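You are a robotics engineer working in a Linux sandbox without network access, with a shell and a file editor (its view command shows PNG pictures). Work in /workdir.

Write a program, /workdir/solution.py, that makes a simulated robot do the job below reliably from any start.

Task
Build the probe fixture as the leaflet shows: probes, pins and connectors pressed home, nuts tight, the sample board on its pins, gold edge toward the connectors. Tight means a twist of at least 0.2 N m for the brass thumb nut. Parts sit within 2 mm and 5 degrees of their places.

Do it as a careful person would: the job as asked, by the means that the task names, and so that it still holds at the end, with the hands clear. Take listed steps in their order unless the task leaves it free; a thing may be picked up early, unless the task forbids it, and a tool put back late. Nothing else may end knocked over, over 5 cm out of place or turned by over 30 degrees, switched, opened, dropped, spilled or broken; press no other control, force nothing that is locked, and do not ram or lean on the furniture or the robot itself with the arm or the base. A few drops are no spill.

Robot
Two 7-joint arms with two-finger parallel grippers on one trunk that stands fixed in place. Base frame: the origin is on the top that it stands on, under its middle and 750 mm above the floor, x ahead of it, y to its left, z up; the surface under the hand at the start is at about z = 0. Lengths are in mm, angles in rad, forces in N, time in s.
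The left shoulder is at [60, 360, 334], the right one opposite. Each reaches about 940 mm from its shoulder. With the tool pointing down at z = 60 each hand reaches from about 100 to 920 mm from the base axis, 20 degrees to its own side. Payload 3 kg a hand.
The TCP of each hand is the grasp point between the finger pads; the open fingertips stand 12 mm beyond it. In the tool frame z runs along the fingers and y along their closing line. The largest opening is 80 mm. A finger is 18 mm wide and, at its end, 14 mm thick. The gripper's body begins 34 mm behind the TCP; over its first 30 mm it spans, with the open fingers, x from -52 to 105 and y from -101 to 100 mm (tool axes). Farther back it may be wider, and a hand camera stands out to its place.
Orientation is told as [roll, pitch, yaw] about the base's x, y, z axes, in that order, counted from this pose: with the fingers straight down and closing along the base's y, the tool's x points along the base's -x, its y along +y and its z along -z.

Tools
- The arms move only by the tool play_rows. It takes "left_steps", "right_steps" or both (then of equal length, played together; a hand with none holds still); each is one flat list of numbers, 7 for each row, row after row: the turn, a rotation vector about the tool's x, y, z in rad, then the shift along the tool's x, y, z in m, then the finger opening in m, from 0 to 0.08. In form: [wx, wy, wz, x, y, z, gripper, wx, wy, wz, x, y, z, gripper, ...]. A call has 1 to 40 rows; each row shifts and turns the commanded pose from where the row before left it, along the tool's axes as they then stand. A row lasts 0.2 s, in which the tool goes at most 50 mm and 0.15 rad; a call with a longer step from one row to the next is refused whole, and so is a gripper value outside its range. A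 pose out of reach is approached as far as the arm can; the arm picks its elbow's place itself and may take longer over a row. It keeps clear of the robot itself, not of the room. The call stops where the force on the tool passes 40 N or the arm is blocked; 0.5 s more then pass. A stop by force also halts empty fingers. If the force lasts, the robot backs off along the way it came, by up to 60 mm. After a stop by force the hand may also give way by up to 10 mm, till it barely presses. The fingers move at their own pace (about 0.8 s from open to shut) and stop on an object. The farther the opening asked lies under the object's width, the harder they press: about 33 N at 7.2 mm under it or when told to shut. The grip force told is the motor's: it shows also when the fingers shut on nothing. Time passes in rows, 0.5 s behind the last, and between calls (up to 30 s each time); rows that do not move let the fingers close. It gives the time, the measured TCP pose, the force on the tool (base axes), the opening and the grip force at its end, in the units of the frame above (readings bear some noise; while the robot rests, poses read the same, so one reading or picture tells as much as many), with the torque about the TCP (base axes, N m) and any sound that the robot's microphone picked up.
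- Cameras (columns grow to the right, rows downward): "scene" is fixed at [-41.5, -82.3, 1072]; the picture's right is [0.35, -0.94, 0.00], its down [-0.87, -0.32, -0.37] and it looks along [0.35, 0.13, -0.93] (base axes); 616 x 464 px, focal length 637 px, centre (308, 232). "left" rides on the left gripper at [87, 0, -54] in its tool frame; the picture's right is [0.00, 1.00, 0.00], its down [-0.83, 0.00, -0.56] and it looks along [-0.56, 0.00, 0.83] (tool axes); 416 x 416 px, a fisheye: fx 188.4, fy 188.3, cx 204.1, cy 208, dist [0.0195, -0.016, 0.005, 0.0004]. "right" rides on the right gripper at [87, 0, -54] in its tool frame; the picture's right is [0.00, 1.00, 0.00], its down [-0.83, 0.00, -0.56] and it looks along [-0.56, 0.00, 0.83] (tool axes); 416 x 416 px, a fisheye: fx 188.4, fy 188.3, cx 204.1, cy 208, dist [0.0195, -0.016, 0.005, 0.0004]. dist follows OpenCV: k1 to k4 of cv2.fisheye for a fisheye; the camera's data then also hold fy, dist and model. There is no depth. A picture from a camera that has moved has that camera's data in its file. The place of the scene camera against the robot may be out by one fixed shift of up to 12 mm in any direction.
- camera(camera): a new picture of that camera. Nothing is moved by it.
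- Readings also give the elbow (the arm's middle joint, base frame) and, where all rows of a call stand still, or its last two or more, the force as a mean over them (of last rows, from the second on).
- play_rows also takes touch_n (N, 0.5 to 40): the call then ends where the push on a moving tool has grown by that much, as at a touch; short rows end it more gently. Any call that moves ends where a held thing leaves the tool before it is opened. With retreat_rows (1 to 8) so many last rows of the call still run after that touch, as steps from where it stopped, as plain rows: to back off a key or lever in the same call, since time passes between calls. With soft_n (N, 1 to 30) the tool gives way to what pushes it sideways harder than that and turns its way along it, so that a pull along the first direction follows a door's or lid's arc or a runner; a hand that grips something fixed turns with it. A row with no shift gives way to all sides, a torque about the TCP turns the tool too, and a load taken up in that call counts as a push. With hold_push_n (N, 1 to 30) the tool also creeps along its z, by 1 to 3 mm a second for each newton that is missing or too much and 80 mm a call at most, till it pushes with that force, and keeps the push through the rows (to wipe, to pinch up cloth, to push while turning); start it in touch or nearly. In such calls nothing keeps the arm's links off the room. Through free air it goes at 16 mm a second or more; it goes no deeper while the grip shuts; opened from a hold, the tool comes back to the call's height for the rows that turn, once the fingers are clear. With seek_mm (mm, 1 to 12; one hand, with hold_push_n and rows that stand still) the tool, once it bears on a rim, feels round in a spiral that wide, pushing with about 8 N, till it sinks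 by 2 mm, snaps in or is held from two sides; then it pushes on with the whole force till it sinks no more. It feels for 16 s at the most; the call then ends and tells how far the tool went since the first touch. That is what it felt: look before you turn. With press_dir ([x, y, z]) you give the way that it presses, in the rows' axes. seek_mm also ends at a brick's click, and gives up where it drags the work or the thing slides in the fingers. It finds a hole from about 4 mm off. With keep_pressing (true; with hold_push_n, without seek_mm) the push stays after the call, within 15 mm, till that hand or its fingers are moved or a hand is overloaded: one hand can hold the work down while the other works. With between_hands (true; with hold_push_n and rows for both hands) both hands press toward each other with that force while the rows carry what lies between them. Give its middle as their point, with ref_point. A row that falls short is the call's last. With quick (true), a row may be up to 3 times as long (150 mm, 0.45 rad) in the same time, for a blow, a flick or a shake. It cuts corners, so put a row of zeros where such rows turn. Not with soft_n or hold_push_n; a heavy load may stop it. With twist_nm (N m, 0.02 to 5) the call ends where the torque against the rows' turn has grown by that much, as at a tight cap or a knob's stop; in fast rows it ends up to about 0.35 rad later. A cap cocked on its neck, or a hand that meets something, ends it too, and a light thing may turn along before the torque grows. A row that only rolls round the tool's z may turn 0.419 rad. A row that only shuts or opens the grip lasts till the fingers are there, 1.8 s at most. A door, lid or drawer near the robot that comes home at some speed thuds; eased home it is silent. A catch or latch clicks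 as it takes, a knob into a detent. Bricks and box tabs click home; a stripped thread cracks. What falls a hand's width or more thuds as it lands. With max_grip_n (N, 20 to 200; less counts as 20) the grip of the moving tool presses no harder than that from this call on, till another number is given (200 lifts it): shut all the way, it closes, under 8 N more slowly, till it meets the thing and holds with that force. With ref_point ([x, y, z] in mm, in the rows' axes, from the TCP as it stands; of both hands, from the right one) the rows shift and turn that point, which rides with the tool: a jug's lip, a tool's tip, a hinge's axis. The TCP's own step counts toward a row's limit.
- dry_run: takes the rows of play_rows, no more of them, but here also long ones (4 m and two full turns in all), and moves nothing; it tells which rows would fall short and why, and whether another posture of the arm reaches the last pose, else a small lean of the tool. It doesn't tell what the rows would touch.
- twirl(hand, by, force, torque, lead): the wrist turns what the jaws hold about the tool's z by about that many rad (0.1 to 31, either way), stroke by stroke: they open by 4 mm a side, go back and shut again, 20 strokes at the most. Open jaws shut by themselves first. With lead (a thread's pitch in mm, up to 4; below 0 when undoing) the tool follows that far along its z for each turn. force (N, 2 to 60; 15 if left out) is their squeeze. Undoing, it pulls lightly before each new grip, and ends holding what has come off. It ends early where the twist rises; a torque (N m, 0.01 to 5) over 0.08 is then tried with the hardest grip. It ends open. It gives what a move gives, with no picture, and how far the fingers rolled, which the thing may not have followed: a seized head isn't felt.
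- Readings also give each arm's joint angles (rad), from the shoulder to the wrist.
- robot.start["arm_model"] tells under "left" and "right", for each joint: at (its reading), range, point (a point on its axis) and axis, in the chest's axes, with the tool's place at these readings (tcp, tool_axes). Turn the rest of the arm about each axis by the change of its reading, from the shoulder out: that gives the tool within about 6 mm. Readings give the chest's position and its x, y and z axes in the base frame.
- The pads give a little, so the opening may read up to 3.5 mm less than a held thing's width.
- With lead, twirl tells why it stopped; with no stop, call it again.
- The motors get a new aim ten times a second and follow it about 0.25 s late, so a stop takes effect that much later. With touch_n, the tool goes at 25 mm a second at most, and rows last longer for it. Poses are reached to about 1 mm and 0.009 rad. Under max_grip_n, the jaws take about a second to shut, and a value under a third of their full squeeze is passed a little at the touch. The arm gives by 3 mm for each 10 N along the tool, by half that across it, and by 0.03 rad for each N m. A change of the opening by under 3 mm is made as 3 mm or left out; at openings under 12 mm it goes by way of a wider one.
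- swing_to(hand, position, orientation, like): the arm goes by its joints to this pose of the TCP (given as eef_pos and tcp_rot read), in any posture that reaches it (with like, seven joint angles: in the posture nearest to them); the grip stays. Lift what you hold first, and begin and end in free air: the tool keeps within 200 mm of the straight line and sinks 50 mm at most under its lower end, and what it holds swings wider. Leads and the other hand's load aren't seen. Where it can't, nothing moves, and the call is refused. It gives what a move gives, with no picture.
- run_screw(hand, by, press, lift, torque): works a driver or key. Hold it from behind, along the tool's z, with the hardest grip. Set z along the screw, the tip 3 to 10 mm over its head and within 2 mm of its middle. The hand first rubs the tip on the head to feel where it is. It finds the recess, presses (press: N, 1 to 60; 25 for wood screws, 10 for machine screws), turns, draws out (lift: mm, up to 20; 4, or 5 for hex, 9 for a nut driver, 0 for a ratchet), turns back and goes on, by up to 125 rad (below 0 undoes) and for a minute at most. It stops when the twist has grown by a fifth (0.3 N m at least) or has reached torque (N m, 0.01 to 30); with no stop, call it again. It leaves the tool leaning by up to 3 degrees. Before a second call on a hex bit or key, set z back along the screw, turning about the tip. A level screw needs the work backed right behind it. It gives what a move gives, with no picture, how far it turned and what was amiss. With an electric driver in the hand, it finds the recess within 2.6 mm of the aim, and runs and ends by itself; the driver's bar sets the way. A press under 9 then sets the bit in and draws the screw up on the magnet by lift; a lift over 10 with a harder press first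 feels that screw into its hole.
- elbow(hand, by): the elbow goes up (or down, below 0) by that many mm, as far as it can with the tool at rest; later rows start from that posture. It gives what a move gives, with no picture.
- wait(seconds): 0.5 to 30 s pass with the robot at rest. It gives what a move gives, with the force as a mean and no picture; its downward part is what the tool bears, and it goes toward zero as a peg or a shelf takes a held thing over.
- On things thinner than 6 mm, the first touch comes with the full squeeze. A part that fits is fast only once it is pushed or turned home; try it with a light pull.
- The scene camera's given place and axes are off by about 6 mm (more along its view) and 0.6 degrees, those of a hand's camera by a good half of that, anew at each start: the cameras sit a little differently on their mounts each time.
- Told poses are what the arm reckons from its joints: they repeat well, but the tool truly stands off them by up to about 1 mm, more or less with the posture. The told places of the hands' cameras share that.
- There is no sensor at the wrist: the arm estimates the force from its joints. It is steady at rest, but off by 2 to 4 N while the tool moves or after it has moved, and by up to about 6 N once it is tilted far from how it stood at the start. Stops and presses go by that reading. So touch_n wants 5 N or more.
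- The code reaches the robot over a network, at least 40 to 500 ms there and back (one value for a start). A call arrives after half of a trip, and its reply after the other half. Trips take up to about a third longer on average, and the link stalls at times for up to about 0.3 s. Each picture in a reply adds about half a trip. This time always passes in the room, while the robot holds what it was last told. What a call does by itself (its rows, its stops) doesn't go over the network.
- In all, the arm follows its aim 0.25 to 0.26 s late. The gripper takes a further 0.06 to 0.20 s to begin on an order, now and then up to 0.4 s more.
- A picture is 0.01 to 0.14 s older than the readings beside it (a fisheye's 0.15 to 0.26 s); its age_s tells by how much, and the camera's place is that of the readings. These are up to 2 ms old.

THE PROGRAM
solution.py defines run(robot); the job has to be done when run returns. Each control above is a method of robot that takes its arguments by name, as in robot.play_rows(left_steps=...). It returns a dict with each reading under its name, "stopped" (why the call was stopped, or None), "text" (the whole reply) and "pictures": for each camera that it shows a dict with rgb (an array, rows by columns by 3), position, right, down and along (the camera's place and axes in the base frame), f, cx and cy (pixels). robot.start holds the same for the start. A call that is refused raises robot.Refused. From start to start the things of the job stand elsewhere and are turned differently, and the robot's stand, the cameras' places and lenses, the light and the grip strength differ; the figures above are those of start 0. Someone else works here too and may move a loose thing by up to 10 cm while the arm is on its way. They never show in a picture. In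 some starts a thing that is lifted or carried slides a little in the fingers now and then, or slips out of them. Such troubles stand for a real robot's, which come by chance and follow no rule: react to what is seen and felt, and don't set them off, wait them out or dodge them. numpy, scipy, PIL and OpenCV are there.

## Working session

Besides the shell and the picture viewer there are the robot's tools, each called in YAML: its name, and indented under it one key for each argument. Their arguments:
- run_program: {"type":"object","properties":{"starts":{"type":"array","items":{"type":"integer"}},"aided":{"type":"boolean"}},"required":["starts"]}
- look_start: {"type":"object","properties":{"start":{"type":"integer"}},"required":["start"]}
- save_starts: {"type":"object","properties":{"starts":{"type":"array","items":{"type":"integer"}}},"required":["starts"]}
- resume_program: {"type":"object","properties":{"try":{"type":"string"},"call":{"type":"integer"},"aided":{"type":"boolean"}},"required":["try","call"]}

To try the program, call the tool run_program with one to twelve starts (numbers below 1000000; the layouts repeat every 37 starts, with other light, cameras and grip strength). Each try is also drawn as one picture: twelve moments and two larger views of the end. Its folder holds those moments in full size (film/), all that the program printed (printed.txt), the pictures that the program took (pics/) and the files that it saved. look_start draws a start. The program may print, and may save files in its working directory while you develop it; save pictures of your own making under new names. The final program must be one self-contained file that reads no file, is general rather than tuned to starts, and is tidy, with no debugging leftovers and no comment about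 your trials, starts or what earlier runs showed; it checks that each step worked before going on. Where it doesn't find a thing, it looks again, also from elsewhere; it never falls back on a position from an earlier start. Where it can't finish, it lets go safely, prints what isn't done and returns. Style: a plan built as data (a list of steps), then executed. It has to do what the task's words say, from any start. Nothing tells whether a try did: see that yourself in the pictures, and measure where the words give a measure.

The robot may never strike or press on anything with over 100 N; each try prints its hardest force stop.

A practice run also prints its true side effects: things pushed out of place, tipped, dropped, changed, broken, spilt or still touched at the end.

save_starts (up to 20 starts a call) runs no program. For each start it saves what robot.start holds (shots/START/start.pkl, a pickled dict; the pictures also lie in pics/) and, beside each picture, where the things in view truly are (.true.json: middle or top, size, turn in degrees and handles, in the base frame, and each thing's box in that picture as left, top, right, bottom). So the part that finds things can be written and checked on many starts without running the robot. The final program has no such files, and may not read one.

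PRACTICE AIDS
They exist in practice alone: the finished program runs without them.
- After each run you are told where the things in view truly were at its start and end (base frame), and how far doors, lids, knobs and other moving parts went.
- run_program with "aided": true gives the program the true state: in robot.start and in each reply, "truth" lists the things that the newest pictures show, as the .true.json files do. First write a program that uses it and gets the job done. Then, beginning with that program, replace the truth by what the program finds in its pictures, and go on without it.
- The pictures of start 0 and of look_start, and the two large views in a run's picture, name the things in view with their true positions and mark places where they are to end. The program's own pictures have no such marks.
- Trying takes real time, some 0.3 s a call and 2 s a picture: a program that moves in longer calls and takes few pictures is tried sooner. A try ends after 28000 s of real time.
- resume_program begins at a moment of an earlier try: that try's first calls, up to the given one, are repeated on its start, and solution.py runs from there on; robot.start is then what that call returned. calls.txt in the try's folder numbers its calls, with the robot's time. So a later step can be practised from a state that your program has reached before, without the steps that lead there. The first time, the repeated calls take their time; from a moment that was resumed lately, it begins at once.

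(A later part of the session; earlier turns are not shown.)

run_program:
  starts: [8,10,5,26,2,17,23,40]
  aided: true

```text
start 8: the program ran to its end; ended at 1206 s after 691 calls; force stops 0; side effects: none; picture: runs/027_start8/film.png
truly, at the start (base frame, mm): fixture base middle [315.0, 215.0, 40.0], turned -90.0 degrees; white spacer middle [381.0, 40.0, 22.0], turned -90.0 degrees; white spacer middle [422.0, -133.0, 22.0], turned 40.0 degrees; white spacer middle [381.0, -60.0, 22.0], turned -90.0 degrees; white spacer middle [381.0, -110.0, 22.0], turned -90.0 degrees; guide plate middle [409.0, 570.0, 25.0], turned -3.0 degrees; green sample board middle [332.0, 408.0, 28.0], turned -2.0 degrees; red probe middle [243.0, -60.0, 32.0], turned -90.0 degrees; blue probe middle [243.0, 40.0, 32.0], turned -90.0 degrees; red probe middle [289.0, -60.0, 32.0], turned -90.0 degrees; blue probe middle [243.0, -10.0, 32.0], turned -90.0 degrees; blue probe middle [289.0, -10.0, 32.0], turned -90.0 degrees; red probe middle [289.0, 40.0, 32.0], turned -90.0 degrees; locating pin middle [243.0, -110.0, 38.0], turned -90.0 degrees; locating pin middle [289.0, -110.0, 38.0], turned -90.0 degrees; grey connector middle [427.0, 10.0, 25.0], turned -90.0 degrees
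truly, at the end (base frame, mm): fixture base middle [315.0, 215.0, 40.0], turned -90.0 degrees; white spacer middle [373.0, 129.0, 48.0], turned 40.0 degrees; white spacer middle [373.0, 301.0, 48.0], turned 62.0 degrees; guide plate middle [334.0, 215.0, 72.0], turned 90.0 degrees; green sample board middle [336.0, 216.0, 92.0], turned -90.0 degrees; red probe middle [352.0, 187.0, 59.0], turned 17.0 degrees; locating pin middle [335.0, 159.0, 65.0], turned -60.0 degrees; locating pin middle [335.0, 271.0, 65.0], turned -146.0 degrees; grey connector middle [249.0, 260.0, 51.0], turned -90.0 degrees; green connector middle [249.0, 170.0, 51.0], turned 90.0 degrees; brass thumb nut middle [373.0, 129.0, 76.0], turned -64.0 degrees; brass thumb nut middle [297.0, 301.0, 76.0], turned -38.0 degrees; brass thumb nut middle [297.0, 129.0, 76.0], turned -35.0 degrees; brass thumb nut middle [373.0, 301.0, 76.0], turned 3.0 degrees; yellow t-shirt middle [412.0, 780.0, 43.0], its own corners (two of the hem, then the upper outer ends) [[290.0, 791.0, 6.0], [428.0, 797.0, 5.0], [303.0, 681.0, 9.0], [333.0, 847.0, 5.0]], the middle of its top edge [545.0, 756.0, 13.0], 13% lying open; laundry tote middle [415.0, 775.0, 38.0], turned -90.0 degrees
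The right arm keeps its posture: it found no way there; nothing moved
the plate at (0, 20): the base doesn't seem to be where it was.
The right arm keeps its posture: it found no way there; nothing moved
The fixture is built.

start 10: the program ran to its end; ended at 1548 s after 779 calls; force stops 0; side effects: none; picture: runs/027_start10/film.png
truly, at the start (base frame, mm): fixture base middle [282.0, 215.0, 40.0], turned 19.0 degrees; white spacer middle [393.0, 25.0, 22.0], turned 43.0 degrees; white spacer middle [414.0, -131.0, 22.0], turned -90.0 degrees; white spacer middle [394.0, -14.0, 22.0], turned -99.0 degrees; white spacer middle [381.0, -110.0, 22.0], turned -90.0 degrees; guide plate middle [271.0, 544.0, 27.0], turned 5.0 degrees; green sample board middle [280.0, 433.0, 28.0], turned 5.0 degrees; red probe middle [243.0, -60.0, 32.0], turned -90.0 degrees; blue probe middle [243.0, 40.0, 32.0], turned -90.0 degrees; red probe middle [289.0, -60.0, 32.0], turned -90.0 degrees; blue probe middle [243.0, -10.0, 32.0], turned -90.0 degrees; blue probe middle [289.0, -10.0, 32.0], turned -90.0 degrees; red probe middle [289.0, 40.0, 32.0], turned -90.0 degrees; locating pin middle [243.0, -110.0, 38.0], turned -90.0 degrees; locating pin middle [289.0, -110.0, 38.0], turned -90.0 degrees; grey connector middle [402.0, -69.0, 14.0], turned 68.0 degrees
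truly, at the end (base frame, mm): fixture base middle [282.0, 215.0, 40.0], turned 18.0 degrees; guide plate middle [275.0, 234.0, 72.0], turned 18.0 degrees; green sample board middle [275.0, 233.0, 92.0], turned 18.0 degrees; locating pin middle [329.0, 251.0, 65.0], turned 3.0 degrees; grey connector middle [260.0, 138.0, 51.0], turned 18.0 degrees; green connector middle [345.0, 166.0, 51.0], turned -162.0 degrees; brass thumb nut middle [369.0, 225.0, 76.0], turned -176.0 degrees; brass thumb nut middle [206.0, 170.0, 76.0], turned -43.0 degrees; brass thumb nut middle [345.0, 297.0, 76.0], turned -46.0 degrees; brass thumb nut middle [182.0, 242.0, 76.0], turned -147.0 degrees; yellow t-shirt middle [412.0, 780.0, 43.0], its own corners (two of the hem, then the upper outer ends) [[290.0, 791.0, 6.0], [428.0, 797.0, 5.0], [303.0, 681.0, 9.0], [333.0, 847.0, 5.0]], the middle of its top edge [545.0, 756.0, 13.0], 13% lying open; laundry tote middle [415.0, 775.0, 38.0], turned -90.0 degrees; plate holder middle [275.0, 499.0, 10.0], turned -85.0 degrees
the grey connector at (-45, -66): the grey connector was laid where it can be gripped better.
The fixture is built.

start 5: the program ran to its end; ended at 1540 s after 844 calls; force stops 0; side effects: none; picture: runs/027_start5/film.png
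truly, at the start (base frame, mm): fixture base middle [250.0, 174.0, 40.0], turned 162.0 degrees; white spacer middle [399.0, 2.0, 22.0], turned 130.0 degrees; white spacer middle [380.0, -62.0, 22.0], turned -95.0 degrees; white spacer middle [375.0, -112.0, 22.0], turned -95.0 degrees; white spacer middle [424.0, -179.0, 22.0], turned 7.0 degrees; guide plate middle [272.0, 487.0, 27.0], turned 7.0 degrees; green sample board middle [287.0, 377.0, 28.0], turned 7.0 degrees; red probe middle [238.0, -100.0, 32.0], turned -95.0 degrees; blue probe middle [246.0, -1.0, 32.0], turned -95.0 degrees; red probe middle [284.0, -104.0, 32.0], turned -95.0 degrees; blue probe middle [242.0, -50.0, 32.0], turned -95.0 degrees; blue probe middle [288.0, -54.0, 32.0], turned -95.0 degrees; red probe middle [292.0, -5.0, 32.0], turned -95.0 degrees; locating pin middle [234.0, -150.0, 38.0], turned -95.0 degrees; locating pin middle [279.0, -154.0, 38.0], turned -95.0 degrees; grey connector middle [427.0, -46.0, 25.0], turned -95.0 degrees
truly, at the end (base frame, mm): fixture base middle [249.0, 173.0, 40.0], turned 162.0 degrees; guide plate middle [243.0, 154.0, 72.0], turned -17.0 degrees; green sample board middle [244.0, 155.0, 92.0], turned 162.0 degrees; locating pin middle [297.0, 138.0, 65.0], turned 26.0 degrees; locating pin middle [190.0, 172.0, 65.0], turned -122.0 degrees; grey connector middle [312.0, 223.0, 51.0], turned -17.0 degrees; green connector middle [226.0, 250.0, 51.0], turned 162.0 degrees; brass thumb nut middle [337.0, 165.0, 76.0], turned -23.0 degrees; brass thumb nut middle [173.0, 216.0, 76.0], turned -85.0 degrees; brass thumb nut middle [150.0, 144.0, 76.0], turned -24.0 degrees; brass thumb nut middle [314.0, 92.0, 76.0], turned -30.0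 degrees; yellow t-shirt middle [412.0, 730.0, 43.0], its own corners (two of the hem, then the upper outer ends) [[290.0, 741.0, 6.0], [428.0, 747.0, 5.0], [303.0, 631.0, 9.0], [333.0, 797.0, 5.0]], the middle of its top edge [545.0, 706.0, 13.0], 13% lying open; laundry tote middle [415.0, 725.0, 38.0], turned -90.0 degrees; plate holder middle [278.0, 442.0, 10.0], turned -83.0 degrees
the green connector at (45, -66): the green connector was laid where it can be gripped better.
the green connector at (45, -66): the green connector was laid where it can be gripped better.
the green connector at (45, -66): the right arm doesn't reach the place in that posture.
the green connector at (45, -66): the right arm doesn't reach the place in that posture.
the green connector at (45, -66): the right arm doesn't reach the place in that posture.
the green connector at (45, -66): the green connector didn't go home.
the board at (0, 20): the board was laid where it can be gripped better.
The fixture is built.

start 26: the program ran to its end; ended at 1549 s after 698 calls; force stops 0; side effects: none; picture: runs/027_start26/film.png
truly, at the start (base frame, mm): fixture base middle [260.0, -151.0, 40.0], turned 16.0 degrees; white spacer middle [381.0, -310.0, 22.0], turned -90.0 degrees; white spacer middle [391.0, -369.0, 22.0], turned -151.0 degrees; white spacer middle [382.0, -440.0, 22.0], turned -100.0 degrees; white spacer middle [432.0, -386.0, 22.0], turned 122.0 degrees; guide plate middle [234.0, 178.0, 26.0], turned -180.0 degrees; green sample board middle [295.0, 63.0, 28.0], turned -6.0 degrees; red probe middle [243.0, -410.0, 32.0], turned -90.0 degrees; blue probe middle [243.0, -310.0, 32.0], turned -90.0 degrees; red probe middle [289.0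, -410.0, 32.0], turned -90.0 degrees; blue probe middle [243.0, -360.0, 32.0], turned -90.0 degrees; blue probe middle [289.0, -360.0, 32.0], turned -90.0 degrees; red probe middle [289.0, -310.0, 32.0], turned -90.0 degrees; locating pin middle [243.0, -460.0, 38.0], turned -90.0 degrees; locating pin middle [289.0, -460.0, 38.0], turned -90.0 degrees; grey connector middle [419.0, -290.0, 21.0], turned -96.0 degrees
truly, at the end (base frame, mm): fixture base middle [260.0, -151.0, 40.0], turned 16.0 degrees; white spacer middle [181.0, -191.0, 49.0], turned -70.0 degrees; white spacer middle [347.0, -145.0, 49.0], turned -48.0 degrees; guide plate middle [254.0, -132.0, 72.0], turned 15.0 degrees; green sample board middle [255.0, -132.0, 92.0], turned 15.0 degrees; locating pin middle [308.0, -117.0, 65.0], turned -60.0 degrees; locating pin middle [200.0, -147.0, 65.0], turned -41.0 degrees; grey connector middle [234.0, -227.0, 51.0], turned -164.0 degrees; green connector middle [321.0, -203.0, 51.0], turned -164.0 degrees; brass thumb nut middle [182.0, -192.0, 76.0], turned -107.0 degrees; brass thumb nut middle [327.0, -72.0, 76.0], turned -7.0 degrees; brass thumb nut middle [347.0, -145.0, 76.0], turned 74.0 degrees; brass thumb nut middle [161.0, -119.0, 76.0], turned -96.0 degrees; folded yellow t-shirt middle [377.0, -676.0, 29.0], turned -89.0 degrees; folded yellow t-shirt middle [395.0, -683.0, 9.0], turned -91.0 degrees
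The fixture is built.

start 2: the program ran to its end; ended at 1268 s after 727 calls; force stops 0; side effects: none; picture: runs/027_start2/film.png
truly, at the start (base frame, mm): fixture base middle [315.0, 165.0, 40.0], turned -90.0 degrees; white spacer middle [372.0, -26.0, 22.0], turned -5.0 degrees; white spacer middle [378.0, -95.0, 22.0], turned -71.0 degrees; white spacer middle [381.0, 7.0, 22.0], turned 108.0 degrees; white spacer middle [405.0, -174.0, 22.0], turned 26.0 degrees; guide plate middle [252.0, 497.0, 27.0], turned 171.0 degrees; green sample board middle [298.0, 360.0, 28.0], turned 3.0 degrees; red probe middle [243.0, -110.0, 32.0], turned -90.0 degrees; blue probe middle [243.0, -10.0, 32.0], turned -90.0 degrees; red probe middle [289.0, -110.0, 32.0], turned -90.0 degrees; blue probe middle [243.0, -60.0, 32.0], turned -90.0 degrees; blue probe middle [289.0, -60.0, 32.0], turned -90.0 degrees; red probe middle [289.0, -10.0, 32.0], turned -90.0 degrees; locating pin middle [243.0, -160.0, 38.0], turned -90.0 degrees; locating pin middle [289.0, -160.0, 38.0], turned -90.0 degrees; grey connector middle [405.0, 5.0, 14.0], turned -109.0 degrees
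truly, at the end (base frame, mm): fixture base middle [315.0, 164.0, 40.0], turned -90.0 degrees; white spacer middle [373.0, 78.0, 48.0], turned -23.0 degrees; guide plate middle [335.0, 164.0, 72.0], turned 90.0 degrees; green sample board middle [335.0, 164.0, 92.0], turned -90.0 degrees; locating pin middle [336.0, 220.0, 65.0], turned -45.0 degrees; grey connector middle [250.0, 209.0, 52.0], turned -90.0 degrees; green connector middle [249.0, 119.0, 51.0], turned -90.0 degrees; brass thumb nut middle [298.0, 250.0, 76.0], turned -44.0 degrees; brass thumb nut middle [373.0, 78.0, 76.0], turned -57.0 degrees; brass thumb nut middle [297.0, 78.0, 76.0], turned -36.0 degrees; brass thumb nut middle [374.0, 250.0, 76.0], turned -156.0 degrees; yellow t-shirt middle [412.0, 730.0, 43.0], its own corners (two of the hem, then the upper outer ends) [[290.0, 741.0, 6.0], [428.0, 747.0, 5.0], [303.0, 631.0, 9.0], [333.0, 797.0, 5.0]], the middle of its top edge [545.0, 706.0, 13.0], 13% lying open; laundry tote middle [415.0, 725.0, 38.0], turned -90.0 degrees
the plate at (0, 20): the plate slipped out of the fingers.
the nut at (-86, 58): the nut doesn't seem to be where it was.
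The fixture is built.

start 17: the program ran to its end; ended at 1124 s after 614 calls; force stops 0; side effects: none; picture: runs/027_start17/film.png
truly, at the start (base frame, mm): fixture base middle [235.0, 163.0, 40.0], turned 83.0 degrees; white spacer middle [381.0, -10.0, 22.0], turned -90.0 degrees; white spacer middle [444.0, 10.0, 22.0], turned 20.0 degrees; white spacer middle [459.0, -206.0, 8.0], turned 26.0 degrees; white spacer middle [130.0, -160.0, 15.0], turned -65.0 degrees; guide plate middle [319.0, 471.0, 27.0], turned 4.0 degrees; green sample board middle [327.0, 360.0, 28.0], turned 4.0 degrees; red probe middle [243.0, -110.0, 32.0], turned -90.0 degrees; blue probe middle [243.0, -10.0, 32.0], turned -90.0 degrees; red probe middle [289.0, -110.0, 32.0], turned -90.0 degrees; blue probe middle [243.0, -60.0, 32.0], turned -90.0 degrees; blue probe middle [289.0, -60.0, 32.0], turned -90.0 degrees; red probe middle [289.0, -10.0, 32.0], turned -90.0 degrees; locating pin middle [243.0, -160.0, 38.0], turned -90.0 degrees; locating pin middle [289.0, -160.0, 38.0], turned -90.0 degrees; grey connector middle [402.0, -82.0, 21.0], turned 35.0 degrees
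truly, at the end (base frame, mm): fixture base middle [235.0, 163.0, 40.0], turned 82.0 degrees; guide plate middle [215.0, 167.0, 73.0], turned -98.0 degrees; green sample board middle [327.0, 360.0, 28.0], turned 4.0 degrees; red probe middle [202.0, 196.0, 59.0], turned -51.0 degrees; blue probe middle [232.0, 163.0, 59.0], turned -99.0 degrees; red probe middle [236.0, 191.0, 59.0], turned -19.0 degrees; blue probe middle [194.0, 140.0, 59.0], turned -64.0 degrees; blue probe middle [198.0, 168.0, 59.0], turned -19.0 degrees; red probe middle [228.0, 136.0, 59.0], turned -124.0 degrees; locating pin middle [223.0, 221.0, 65.0], turned 174.0 degrees; locating pin middle [207.0, 110.0, 65.0], turned -37.0 degrees; grey connector middle [294.0, 109.0, 51.0], turned 82.0 degrees; green connector middle [307.0, 200.0, 53.0], turned -98.0 degrees; brass thumb nut middle [335.0, -10.0, 15.0], turned -90.0 degrees; brass thumb nut middle [190.0, 256.0, 84.0], turned -158.0 degrees; brass thumb nut middle [241.0, 75.0, 76.0], turned -68.0 degrees
The right arm keeps its posture: it found no way there; nothing moved
the spacer at (-86, 58): the fingers didn't get hold of the spacer.
the spacer at (-86, 58): the fingers didn't get hold of the spacer.
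Stopped, because row 3 steps farther than a row can; nothing moved. Not done: the nut at (86, 58); the nut at (86, -18); the nut at (-86, 58); the board at (0, 20).

start 23: the program ran to its end; ended at 1493 s after 829 calls; force stops 1, the hardest at 40 N; side effects: none; picture: runs/027_start23/film.png
truly, at the start (base frame, mm): fixture base middle [233.0, 69.0, 40.0], turned 157.0 degrees; white spacer middle [381.0, -110.0, 22.0], turned -90.0 degrees; white spacer middle [192.0, -277.0, 8.0], turned 93.0 degrees; white spacer middle [401.0, -187.0, 22.0], turned 128.0 degrees; white spacer middle [381.0, -260.0, 22.0], turned -90.0 degrees; guide plate middle [391.0, 397.0, 27.0], turned 0.0 degrees; green sample board middle [331.0, 269.0, 28.0], turned 1.0 degrees; red probe middle [243.0, -210.0, 32.0], turned -90.0 degrees; blue probe middle [243.0, -110.0, 32.0], turned -90.0 degrees; red probe middle [289.0, -210.0, 32.0], turned -90.0 degrees; blue probe middle [243.0, -160.0, 32.0], turned -90.0 degrees; blue probe middle [289.0, -160.0, 32.0], turned -90.0 degrees; red probe middle [289.0, -110.0, 32.0], turned -90.0 degrees; locating pin middle [243.0, -260.0, 38.0], turned -90.0 degrees; locating pin middle [289.0, -260.0, 38.0], turned -90.0 degrees; grey connector middle [427.0, -140.0, 25.0], turned -90.0 degrees
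truly, at the end (base frame, mm): fixture base middle [232.0, 69.0, 40.0], turned 156.0 degrees; white spacer middle [287.0, -19.0, 48.0], turned 122.0 degrees; white spacer middle [318.0, 51.0, 48.0], turned -50.0 degrees; guide plate middle [223.0, 51.0, 72.0], turned -24.0 degrees; green sample board middle [224.0, 51.0, 92.0], turned 156.0 degrees; red probe middle [191.0, 47.0, 59.0], turned -113.0 degrees; blue probe middle [230.0, 66.0, 59.0], turned -9.0 degrees; red probe middle [205.0, 78.0, 59.0], turned -67.0 degrees; blue probe middle [242.0, 24.0, 59.0], turned -69.0 degrees; blue probe middle [217.0, 35.0, 59.0], turned 7.0 degrees; red probe middle [256.0, 55.0, 59.0], turned -51.0 degrees; locating pin middle [275.0, 28.0, 65.0], turned 21.0 degrees; locating pin middle [172.0, 74.0, 66.0], turned 21.0 degrees; grey connector middle [299.0, 111.0, 51.0], turned -24.0 degrees; green connector middle [217.0, 148.0, 51.0], turned -24.0 degrees; brass thumb nut middle [317.0, 51.0, 76.0], turned -41.0 degrees
The left arm keeps its posture: it found no way there; nothing moved
the spacer at (-86, 58): the spacer doesn't seem to be where it was.
The left arm keeps its posture: it found no way there; nothing moved
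The left arm keeps its posture: it found no way there; nothing moved
The fixture is built.

start 40: the program ran to its end; ended at 1421 s after 765 calls; force stops 0; side effects: none; picture: runs/027_start40/film.png
truly, at the start (base frame, mm): fixture base middle [308.0, 106.0, 40.0], turned 158.0 degrees; white spacer middle [421.0, -49.0, 22.0], turned 30.0 degrees; white spacer middle [447.0, -225.0, 22.0], turned 169.0 degrees; white spacer middle [468.0, -115.0, 8.0], turned 90.0 degrees; white spacer middle [408.0, -222.0, 22.0], turned 178.0 degrees; guide plate middle [227.0, 432.0, 27.0], turned -1.0 degrees; green sample board middle [287.0, 301.0, 28.0], turned 8.0 degrees; red probe middle [243.0, -160.0, 32.0], turned -90.0 degrees; blue probe middle [243.0, -60.0, 32.0], turned -90.0 degrees; red probe middle [289.0, -160.0, 32.0], turned -90.0 degrees; blue probe middle [243.0, -110.0, 32.0], turned -90.0 degrees; blue probe middle [289.0, -110.0, 32.0], turned -90.0 degrees; red probe middle [289.0, -60.0, 32.0], turned -90.0 degrees; locating pin middle [243.0, -210.0, 38.0], turned -90.0 degrees; locating pin middle [289.0, -210.0, 38.0], turned -90.0 degrees; grey connector middle [392.0, -114.0, 21.0], turned 85.0 degrees
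truly, at the end (base frame, mm): fixture base middle [308.0, 106.0, 40.0], turned 158.0 degrees; white spacer middle [235.0, 155.0, 48.0], turned 57.0 degrees; white spacer middle [206.0, 85.0, 48.0], turned 171.0 degrees; white spacer middle [365.0, 20.0, 48.0], turned -173.0 degrees; guide plate middle [300.0, 87.0, 72.0], turned -23.0 degrees; green sample board middle [301.0, 88.0, 92.0], turned 157.0 degrees; locating pin middle [352.0, 66.0, 65.0], turned 23.0 degrees; locating pin middle [249.0, 109.0, 65.0], turned 22.0 degrees; grey connector middle [374.0, 150.0, 51.0], turned 158.0 degrees; green connector middle [290.0, 184.0, 53.0], turned -22.0 degrees; brass thumb nut middle [235.0, 155.0, 76.0], turned -31.0 degrees; brass thumb nut middle [206.0, 85.0, 76.0], turned -97.0 degrees; brass thumb nut middle [394.0, 90.0, 76.0], turned -45.0 degrees; brass thumb nut middle [365.0, 19.0, 76.0], turned -44.0 degrees; yellow t-shirt middle [412.0, 680.0, 43.0], its own corners (two of the hem, then the upper outer ends) [[290.0, 691.0, 6.0], [428.0, 697.0, 5.0], [303.0, 581.0, 9.0], [333.0, 747.0, 5.0]], the middle of its top edge [545.0, 656.0, 13.0], 13% lying open; laundry tote middle [415.0, 675.0, 38.0], turned -90.0 degrees
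the red probe at (-28, 3): the red probe slipped out of the fingers.
The left arm keeps its posture: it found no way there; nothing moved
the nut at (-86, 58): the nut slipped out of the fingers.
The fixture is built.
```

```bash
cd /workdir/w && export OMP_NUM_THREADS=1 && python3 ins.py '027*'; tail -25 /workdir/runs/027_start17/log.txt; cat lg.py
```

```text
start10  .P     .P     ..P    ..P    ..P    .P     .P     .P     !...pS .P    
start17  .P     .P     .P     .P     ..P    ..P    .P     .P     .P     .pS   
start2   .P     .P     .P     .P     .pS    .P     .P     .P     ...P   .P    
start23  .P     .P     .P     .ps...........P .P     .P     .P     .P     .P     .P    
start26  .P     .P     .P     .P     ..P    .P     .P     ....P  .P     .P    
start40  !...P  .P     ..P    ...P   .P     .P     .pS    ..P    .ps.P  .ps.pS
start5   .P     .P     ....P  .P     ...P   .P     .P     ..P    .P     !!..!!!!.P
start8   .....P .P     .P     ..P    .P     .P     .P     ...P   .P     .P    
  #593 1089s r 3r  (190.2,256.3,101.5) (0.00,-0.26,2.21) F (-1,-1,-1) Mz0.24 o24.6 g29 q7 -0.94 q3 0.41 
  #594 1091s r 8r {'touch_n': 6} (189.7,256.0,95.8) (0.00,-0.26,2.21) F (-2,-1,-0) Mz0.38 o24.6 g29 q7 -0.93 q3 0.41 STOP stopped in row 7 (right hand): the force on the tool changed
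  #595 1093s r 4r  (189.5,255.9,95.7) (-0.00,-0.26,1.81) F (-2,-5,-2) Mz0.23 o24.6 g29 q7 -0.52 q3 0.24 
  #596 1094s r 7r {'touch_n': 6} (189.5,255.9,95.7) (-0.00,-0.26,1.81) F (-1,-3,-1) Mz0.26 o24.6 g29 q7 -0.51 q3 0.24 STOP stopped in row 3 (right hand): the force on the tool changed
  #597 1095s r 1r  (189.6,256.0,95.8) (-0.00,-0.26,1.81) F (-1,-2,-1) Mz0.23 o31.6 g0 q7 -0.51 q3 0.24 
  #598 1096s r 4r  (189.6,256.1,145.5) (-0.00,-0.26,1.81) F (-1,-0,-0) Mz0.19 o31.6 g0 q7 -0.51 q3 0.27 
  #599 1096s camera right shot 113
   check_base: base 0.58 (234.3,163.9,41.6) t0.0 y81.6 TRUE (235,163,40) t0 y82
   as_seen: nut 0.10 (189.5,257.1,84.3) t0.4 y-53.4
   as_seen: nut 0.02 (189.5,257.4,88.6) t0.0 y-53.4
   as_seen: nut 0.02 (189.4,257.6,94.3) t0.0 y-53.4
  #600 1100s r 6r {'touch_n': 6} (189.8,256.5,95.6) (-0.00,-0.26,1.81) F (-1,-1,0) Mz0.39 o31.6 g0 q7 -0.50 q3 0.25 
  #601 1101s r 1r  (189.5,256.4,95.7) (-0.00,-0.26,1.81) F (-2,-2,0) Mz0.32 o24.6 g28 q7 -0.50 q3 0.25 
  #602 1102s r 1r  (189.9,256.5,95.7) (-0.00,-0.26,1.81) F (-0,-1,0) Mz0.31 o31.6 g0 q7 -0.51 q3 0.25 
  #603 1103s r 4r  (189.9,256.1,145.5) (-0.00,-0.26,1.81) F (-1,-0,-1) Mz0.04 o31.6 g0 q7 -0.51 q3 0.28 
  #605 1108s r 18r  (189.9,257.8,122.8) (-0.00,-0.27,3.14) F (-2,1,1) Mz0.27 o34.7 g0 q7 -1.68 q3 0.74 
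  #606 1108s camera right shot 114
   check_base: base 0.54 (234.4,164.0,41.8) t0.0 y81.7 TRUE (235,163,40) t0 y82
  #607 1110s r 4r {'touch_n': 6} (189.9,258.2,93.7) (-0.00,-0.27,3.14) F (-1,-1,2) Mz0.43 o34.7 g0 q7 -1.67 q3 0.70 
  #608 1111s r 4r  (189.8,258.2,93.8) (-0.00,-0.27,3.14) F (-1,-1,2) Mz0.45 o34.7 g0 q7 -1.67 q3 0.70 
  #609 1113s r 1r  (189.9,256.2,93.2) (0.00,-0.27,3.14) F (-1,-4,1) Mz0.53 o25.4 g29 q7 -1.67 q3 0.70 
  #610 1116s r 13r {'twist_nm': 0.3} (189.6,255.9,92.9) (0.00,-0.26,1.74) F (-1,-7,0) Mz0.33 o25.4 g29 q7 -0.34 q3 0.29 
  REFUSED play_rows row 3 steps farther than a row can; nothing moved
  #612 1124s r 37r  (259.7,-740.0,338.7) (0.00,0.00,-0.01) F (-1,0,-0) Mz0.13 o35.1 g0 q7 -0.84 q3 -0.64 
END at 1124s, 612 calls, 115 shots, cpu 217 mem 453
"""lg.py run from_step [to_step] [-s]: compact log"""
import sys,re,glob
f=glob.glob(f'/workdir/runs/{sys.argv[1]}')[0]+'/log.txt'; short='-s' in sys.argv; A=[a for a in sys.argv[2:] if a!='-s']
a=int(A[0]); b=int(A[1]) if len(A)>1 else a; on=False
for l in open(f):
    m=re.match(r'== STEP (\d+)',l)
    if m: on=a<=int(m[1])<=b
    if not on: continue
    l=l.rstrip()
    if short and l.startswith('  #') and not any(k in l for k in('seek','dry','camera','limit')): continue
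    if short and 'check_base' in l: continue
    l=re.sub(r'STOP stopped in row \d+ \(\w+ hand\): the force on the tool changed.*?(?= the |$)','TOUCH',l)
    l=re.sub(r'STOP stopped in row \d+ \(\w+ hand\): ','STOP ',l); l=re.sub(r'the \w+ tool went since the first touch','went',l)
    l=re.sub(r"[{}']",'',l).replace('hold_push_n','push').replace('it sank and bears again, or is','sank').replace('-0.00','0').replace('0.00','0').replace('camera ','')
    l=re.sub(r' q3 \S+','',l) if '-q' not in sys.argv and 'swing' not in l else l
    print(l[:220])
```

```bash
cd /workdir/w && for r in 17 40; do echo ==== $r; awk '/== STEP 10 /,/== STEP 11 /' /workdir/runs/027_start$r/log.txt | cut -c1-230; done
```

```text
==== 17
== STEP 10 the green connector at (45, -66) after call 299 at 482s
WAY 1.3 green connector (389.7,-152.3,21.6) t0.0 y-73.2 | r c0.3 g0.8 w13 t0 z36 play13 | r c0.2 g0.8 w13 t0 z65 play7 
  #301 486s r 16r  (389.2,-152.7,91.0) (0.00,0.00,1.87) F (-1,-1,-1) Mz0.35 o26.5 g0 q7 -1.30 q3 -0.01 
  #302 486s camera right shot 70
   grasp: green connector 0.54 (389.9,-151.4,21.5) t0.0 y107.0 TRUE (390,-152,21) t0 y-73
  #303 488s r 4r {'touch_n': 6} (389.6,-152.0,69.4) (0.00,0.00,1.87) F (1,-0,0) Mz0.24 o26.5 g0 q7 -1.30 q3 -0.01 
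  #304 490s r 5r {'touch_n': 6} (389.6,-152.3,36.2) (0.00,0.00,1.87) F (0,-0,1) Mz0.26 o26.5 g0 q7 -1.34 q3 -0.03 
  #305 492s r 1r  (389.5,-152.3,36.3) (0.00,0.00,1.87) F (0,-0,2) Mz0.26 o12.1 g29 q7 -1.34 q3 -0.03 
  #306 493s r 4r  (389.4,-152.3,66.0) (0.00,0.00,1.87) F (-1,-2,0) Mz0.01 o12.1 g29 q7 -1.32 q3 -0.04 
  #308 497s r 16r  (306.8,198.3,159.6) (-0.00,0.00,1.44) F (-0,-1,-0) Mz0.21 o12.1 g29 q7 -0.22 q3 0.17 
  #309 497s camera right shot 71
HOLD (307.1,199.8,142.9) t1.0 y82.5 tcp in part (-1.2,0.1,30.7) lean (0.0,1.1) best 0.59
   check_base: base 0.64 (235.2,163.3,39.4) t0.0 y82.5 TRUE (235,163,40) t0 y83
  #310 499s r 5r  (305.5,197.7,86.5) (0.00,0.02,1.45) F (-0,0,2) Mz0.41 o12.1 g29 q7 -0.20 q3 0.15 
  #311 499s camera right shot 72
HOLD (305.7,199.0,69.8) t0.1 y82.6 tcp in part (-1.4,-0.0,30.7) lean (0.1,0.8) best 0.54
   check_base: base 0.58 (234.8,163.1,39.2) t0.0 y82.4 TRUE (235,163,40) t0 y83
  #312 501s r 3r  (306.4,197.6,80.9) (0.00,0.02,1.45) F (-1,-1,0) Mz0.37 o12.1 g29 q7 -0.20 q3 0.15 
  #313 502s r 9r {'touch_n': 6} (306.0,198.2,75.8) (0.00,0.02,1.45) F (-2,1,2) Mz0.23 o12.1 g28 q7 -0.19 q3 0.15 STOP stopped in row 5 (right hand): the force on the tool changed
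  #314 506s r 17r {'touch_n': 30} (306.5,200.2,72.5) (-0.00,0.01,1.45) F (-1,5,24) Mz0.29 o12.1 g29 q7 -0.19 q3 0.15 
  #315 516s r 8r {'hold_push_n': 26, 'seek_mm': 3} (305.5,200.3,67.7) (-0.03,-0.06,1.45) F (-1,0,0) Mz0.25 o12.1 g29 q7 -0.16 q3 0.14 STOP stopped in row 8 (right hand): it sank and bears again, or i the right tool went since the 
  #316 518s r 2r  (306.2,201.2,68.3) (-0.00,0.00,1.44) F (3,8,-1) Mz0.44 o12.1 g29 q7 -0.18 q3 0.15 
  #317 519s r 1r  (306.2,201.1,68.2) (-0.00,-0.00,1.44) F (-0,-2,1) Mz0.44 o19.1 g0 q7 -0.18 q3 0.15 
  #318 520s r 4r  (305.8,198.1,117.4) (0.01,0.01,1.44) F (-1,-1,-2) Mz0.24 o19.1 g0 q7 -0.20 q3 0.18 
  #319 520s camera right shot 73
   check_base: base 0.60 (235.1,163.6,39.6) t0.0 y82.5 TRUE (235,163,40) t0 y83
   as_seen: green connector 0.58 (306.4,199.7,53.4) t0.0 y82.5
   as_seen: green connector 0.59 (306.4,199.6,53.9) t0.0 y82.5
   as_seen: green connector 0.51 (306.4,199.8,58.5) t0.1 y82.5
== STEP 11 the spacer at (-86, -18) after call 319 at 520s
==== 40
== STEP 10 the green connector at (45, -66) after call 303 at 511s
WAY 1.7 green connector (427.2,-179.9,25.3) t0.0 y-89.5 | r c0.8 g0.0 w13 t0 z36 play13 | r c0.9 g0.0 w13 t0 z62 play7 
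  #305 518s l 25r  (259.3,739.8,340.8) (0.01,-0.00,0.00) F (0,-1,-2) Mz0.06 o19.5 g0 q7 -0.78 q3 -0.74 
  #307 524s r 25r  (427.5,-179.6,92.6) (-0.00,-0.00,1.58) F (0,-2,1) Mz-0.20 o26.4 g0 q7 -1.13 q3 -0.02 
  #308 524s camera right shot 63
   grasp: green connector 0.58 (427.0,-179.8,25.4) t0.1 y90.6
  #309 526s r 4r {'touch_n': 6} (427.7,-179.2,70.5) (-0.00,-0.00,1.58) F (-0,-2,-1) Mz-0.11 o26.4 g0 q7 -1.14 q3 -0.02 
  #310 528s r 5r {'touch_n': 6} (427.7,-179.3,37.6) (-0.00,-0.00,1.58) F (-1,-2,1) Mz-0.20 o26.4 g0 q7 -1.14 q3 -0.01 
  #311 529s r 1r  (427.4,-179.3,37.4) (-0.00,-0.00,1.58) F (-2,-2,1) Mz-0.20 o12.3 g36 q7 -1.14 q3 -0.01 
  #312 530s r 4r  (427.2,-179.7,67.7) (-0.00,-0.00,1.58) F (1,0,-1) Mz-0.28 o12.3 g37 q7 -1.13 q3 -0.01 
  #314 534s r 16r  (290.4,183.9,160.4) (-0.01,0.01,2.76) F (-1,-2,1) Mz-0.16 o12.3 g37 q7 -1.46 q3 0.31 
  #315 534s camera right shot 64
HOLD (289.8,184.2,148.6) t1.2 y158.1 tcp in part (-0.9,0.0,25.8) lean (-0.1,-0.7) best 0.62
   check_base: base 0.46 (308.6,105.7,39.7) t0.0 y157.7 TRUE (308,106,40) t0 y158
  #316 536s r 5r  (292.8,183.0,83.2) (-0.01,-0.01,2.75) F (-0,-2,1) Mz-0.21 o12.3 g36 q7 -1.43 q3 0.28 
  #317 536s camera right shot 65
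HOLD (292.2,183.4,71.4) t0.6 y157.8 tcp in part (-0.8,0.1,25.8) lean (-0.1,-0.9) best 0.47
   check_base: base 0.45 (308.9,105.5,39.8) t0.0 y157.9 TRUE (308,106,40) t0 y158
  #318 538s r 3r  (293.0,183.3,76.9) (-0.01,-0.01,2.75) F (0,-3,1) Mz-0.25 o12.3 g37 q7 -1.42 q3 0.28 
  #319 540s r 9r {'touch_n': 6} (293.2,183.5,71.2) (-0.01,-0.01,2.75) F (1,-3,2) Mz-0.30 o12.3 g37 q7 -1.42 q3 0.27 STOP stopped in row 6 (right hand): the force on the tool changed
  #320 544s r 17r {'touch_n': 30} (293.1,184.4,70.5) (-0.01,-0.01,2.75) F (-0,-6,5) Mz-0.28 o12.3 g37 q7 -1.42 q3 0.27 STOP stopped in row 16 (right hand): the force on the tool change
  #321 557s r 8r {'hold_push_n': 26, 'seek_mm': 3} (295.6,179.1,70.9) (-0.01,-0.02,2.69) F (1,-1,2) Mz-0.23 o12.3 g37 q7 -1.37 q3 0.29 STOP stopped in row 8 (right hand): it sank and bears again, or i the right tool went since the
  #322 558s r 2r  (293.3,183.0,70.7) (-0.01,-0.01,2.75) F (-0,-1,2) Mz-0.32 o12.3 g37 q7 -1.41 q3 0.29 
  #323 559s r 2r  (293.4,183.4,78.4) (-0.01,-0.01,2.75) F (-0,-1,1) Mz-0.32 o12.3 g37 q7 -1.41 q3 0.30 
  #324 560s r 2r  (293.2,183.2,82.6) (-0.01,-0.01,2.75) F (0,-1,1) Mz-0.39 o12.3 g37 q7 -1.42 q3 0.31 
  #325 560s camera right shot 66
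HOLD (292.0,183.9,70.9) t0.5 y157.7 tcp in part (-1.4,0.2,25.7) lean (-0.0,-1.1) best 0.52
   check_base: base 0.44 (308.1,105.8,39.9) t0.0 y157.7 TRUE (308,106,40) t0 y158
  #326 562s r 3r  (292.7,183.1,77.1) (0.00,-0.02,2.75) F (1,-1,1) Mz-0.36 o12.3 g38 q7 -1.42 q3 0.31 
  #327 564s r 9r {'touch_n': 6} (293.0,184.0,70.2) (0.00,-0.02,2.75) F (1,-0,2) Mz-0.32 o12.3 g37 q7 -1.41 q3 0.30 STOP stopped in row 6 (right hand): the force on the tool changed
  #328 568s r 16r {'touch_n': 30} (290.5,184.5,67.2) (-0.01,-0.01,2.75) F (-6,-1,26) Mz-0.41 o12.4 g37 q7 -1.40 q3 0.29 
  #329 574s r 8r {'hold_push_n': 26, 'seek_mm': 4} (290.5,183.7,61.8) (-0.04,-0.13,2.77) F (0,0,2) Mz-0.44 o12.3 g37 q7 -1.52 q3 0.40 STOP stopped in row 8 (right hand): it sank and bears again, or i the right tool went since the 
  #330 575s r 2r  (289.5,185.2,63.1) (-0.00,-0.03,2.75) F (-9,-0,4) Mz-0.37 o12.3 g37 q7 -1.40 q3 0.31 
  #331 577s r 1r  (289.5,185.1,63.1) (-0.00,-0.03,2.75) F (-0,-1,1) Mz-0.36 o19.2 g0 q7 -1.41 q3 0.32 
  #332 578s r 4r  (293.1,183.3,111.6) (-0.00,-0.02,2.75) F (-1,-2,1) Mz-0.18 o19.2 g0 q7 -1.43 q3 0.35 
  #333 578s camera right shot 67
   check_base: base 0.45 (308.0,105.7,39.8) t0.0 y157.8 TRUE (308,106,40) t0 y158
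   as_seen: green connector 0.53 (291.3,184.0,52.6) t0.1 y157.6
   as_seen: green connector 0.60 (291.3,184.0,53.9) t0.1 y157.7
   as_seen: green connector 0.55 (291.1,183.9,57.2) t0.1 y157.8
== STEP 11 the spacer at (-86, -18) after call 333 at 578s
```

```bash
cd /workdir/w && grep -h "seek_mm" /workdir/runs/027_start*/log.txt | grep -v "push_n': [68],\|push_n': 10" | cut -c1-420; echo; grep -n "^315\b\|^ *315" /workdir/runs/027_start17/calls.txt | cut -c1-300; ls /workdir/runs/027_start17
```

```text
  #312 579s r 8r {'hold_push_n': 26, 'seek_mm': 3} (259.8,138.3,64.5) (0.00,-0.28,1.89) F (-0,0,2) Mz0.04 o43.2 g34 q7 -0.96 q3 0.38 STOP stopped in row 8 (right hand): it sank and bears again, or i the right tool went since the first touch: [-0.2, 3.7, -8.2] heard: snap
  #315 516s r 8r {'hold_push_n': 26, 'seek_mm': 3} (305.5,200.3,67.7) (-0.03,-0.06,1.45) F (-1,0,0) Mz0.25 o12.1 g29 q7 -0.16 q3 0.14 STOP stopped in row 8 (right hand): it sank and bears again, or i the right tool went since the first touch: [-0.9, 0.0, -4.9] heard: snap
  #178 307s l 8r {'hold_push_n': 17, 'seek_mm': 3} (352.8,192.2,58.8) (0.02,-0.01,-0.26) F (0,1,3) Mz0.13 o9.9 g30 q7 0.39 q3 -0.07 STOP stopped in row 8 (left hand): it sank and bears again, or is the left tool went since the first touch: [-0.9, 0.1, -5.8] heard: snap
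  #148 234s l 8r {'hold_push_n': 17, 'seek_mm': 3} (229.5,67.5,61.1) (-0.02,-0.01,-0.41) F (-0,-1,2) Mz-0.18 o10.0 g23 q7 0.90 q3 0.39 STOP stopped in row 8 (left hand): it sank and bears again, or is the left tool went since the first touch: [-2.3, 1.7, -2.9]
  #251 430s l 8r {'hold_push_n': 25, 'seek_mm': 3} (353.8,66.0,66.0) (-0.00,0.00,-0.41) F (-0,0,2) Mz0.15 o11.0 g37 q7 0.54 q3 0.26 STOP stopped in row 8 (left hand): it sank and bears again, or is the left tool went since the first touch: [0.9, -0.2, -10.1] heard: snap
  #292 497s l 8r {'hold_push_n': 26, 'seek_mm': 3} (385.8,145.1,61.8) (0.02,-0.00,-0.39) F (1,-2,-1) Mz-0.04 o12.5 g37 q7 0.43 q3 0.25 STOP stopped in row 8 (left hand): it sank and bears again, or is the left tool went since the first touch: [-1.1, -0.2, 0.2]
  #321 557s r 8r {'hold_push_n': 26, 'seek_mm': 3} (295.6,179.1,70.9) (-0.01,-0.02,2.69) F (1,-1,2) Mz-0.23 o12.3 g37 q7 -1.37 q3 0.29 STOP stopped in row 8 (right hand): it sank and bears again, or i the right tool went since the first touch: [2.5, -5.6, 0.3]
  #329 574s r 8r {'hold_push_n': 26, 'seek_mm': 4} (290.5,183.7,61.8) (-0.04,-0.13,2.77) F (0,0,2) Mz-0.44 o12.3 g37 q7 -1.52 q3 0.40 STOP stopped in row 8 (right hand): it sank and bears again, or i the right tool went since the first touch: [0.3, -0.8, -4.9] heard: snap

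315:315 516.5 s play_rows
calls.txt
film
film.png
log.txt
pics
printed.txt
shots
solution.py
states
```

```bash
cd /workdir/w && grep -h "as_seen: green\|as_seen: grey" /workdir/runs/027_start*/log.txt /workdir/runs/026_start*/log.txt | awk 'NR%3==1' | cut -c1-120
```

```text
   as_seen: grey connector 0.45 (259.7,138.3,52.0) t0.3 y-162.3 TRUE (261,138,51) t1 y18
   as_seen: green connector 0.68 (345.0,166.7,50.6) t0.1 y18.0
   as_seen: grey connector 0.53 (295.0,110.0,51.5) t0.1 y82.4 TRUE (295,110,51) t0 y83
   as_seen: green connector 0.58 (306.4,199.7,53.4) t0.0 y82.5
   as_seen: grey connector 0.35 (249.7,209.4,51.5) t0.1 y-90.0 TRUE (249,210,52) t3 y-89
   as_seen: green connector 0.69 (249.6,120.1,51.8) t0.2 y90.3
   as_seen: grey connector 0.54 (300.0,111.9,51.0) t0.1 y-23.7 TRUE (300,112,51) t0 y-23
   as_seen: green connector 0.67 (217.7,148.3,51.1) t0.2 y156.9
   as_seen: grey connector 0.45 (235.2,-226.6,51.6) t0.1 y16.0 TRUE (235,-227,51) t0 y-164
   as_seen: green connector 0.74 (321.9,-202.1,51.4) t0.1 y15.9
   as_seen: grey connector 0.58 (374.8,150.2,50.7) t0.1 y-21.9 TRUE (375,150,51) t0 y158
   as_seen: green connector 0.53 (291.3,184.0,52.6) t0.1 y157.6
   as_seen: grey connector 0.49 (313.2,223.8,51.8) t0.1 y162.1 TRUE (313,223,51) t0 y-18
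   as_seen: green connector 0.67 (226.4,250.9,52.5) t0.1 y162.4
   as_seen: grey connector 0.44 (248.4,261.1,51.5) t0.2 y-90.0 TRUE (249,260,51) t0 y-90
   as_seen: green connector 0.79 (248.8,170.4,51.7) t0.1 y90.4
   as_seen: grey connector 0.44 (259.8,138.1,51.4) t0.2 y-161.9 TRUE (261,138,51) t1 y18
   as_seen: green connector 0.74 (345.2,166.5,51.2) t0.0 y18.1
   as_seen: grey connector 0.52 (433.2,71.9,51.7) t0.1 y-81.0 TRUE (433,72,52) t2 y-81
   as_seen: green connector 0.75 (419.8,161.3,50.9) t0.2 y-80.9
   as_seen: grey connector 0.50 (248.7,209.7,51.7) t0.2 y-90.1 TRUE (249,210,51) t0 y90
   as_seen: green connector 0.68 (249.6,120.0,52.2) t0.1 y90.5
   as_seen: grey connector 0.44 (248.2,209.7,51.4) t0.2 y-88.9 TRUE (249,210,51) t0 y-90
   as_seen: green connector 0.74 (248.7,119.3,51.6) t0.3 y90.2
   as_seen: grey connector 0.54 (300.0,111.6,50.8) t0.1 y-23.4 TRUE (300,112,51) t0 y-23
   as_seen: grey connector 0.48 (235.0,-226.6,51.7) t0.1 y15.9 TRUE (235,-227,51) t0 y-164
   as_seen: green connector 0.77 (321.7,-201.9,51.9) t0.2 y-164.1
   as_seen: grey connector 0.50 (375.4,149.4,52.2) t0.3 y157.2 TRUE (375,150,51) t0 y-22
   as_seen: green connector 0.75 (292.6,183.5,51.5) t0.3 y157.4 TRUE (292,184,51) t0 y-23
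   as_seen: grey connector 0.54 (313.2,223.6,51.8) t0.3 y162.5 TRUE (313,223,51) t0 y-17
   as_seen: green connector 0.75 (227.8,251.1,51.6) t0.2 y162.0
   as_seen: grey connector 0.61 (354.6,242.7,51.7) t0.2 y-8.9 TRUE (355,242,51) t0 y-9
   as_seen: green connector 0.79 (265.9,256.2,51.3) t0.1 y-8.9
   as_seen: grey connector 0.44 (248.6,261.0,51.4) t0.2 y-90.4 TRUE (249,260,51) t0 y-90
   as_seen: green connector 0.81 (248.8,170.6,50.9) t0.1 y90.0
   as_seen: grey connector 0.48 (248.8,160.0,50.6) t0.4 y-89.9 TRUE (250,160,51) t4 y-90
   as_seen: green connector 0.76 (248.9,69.5,50.9) t0.2 y-90.2
```

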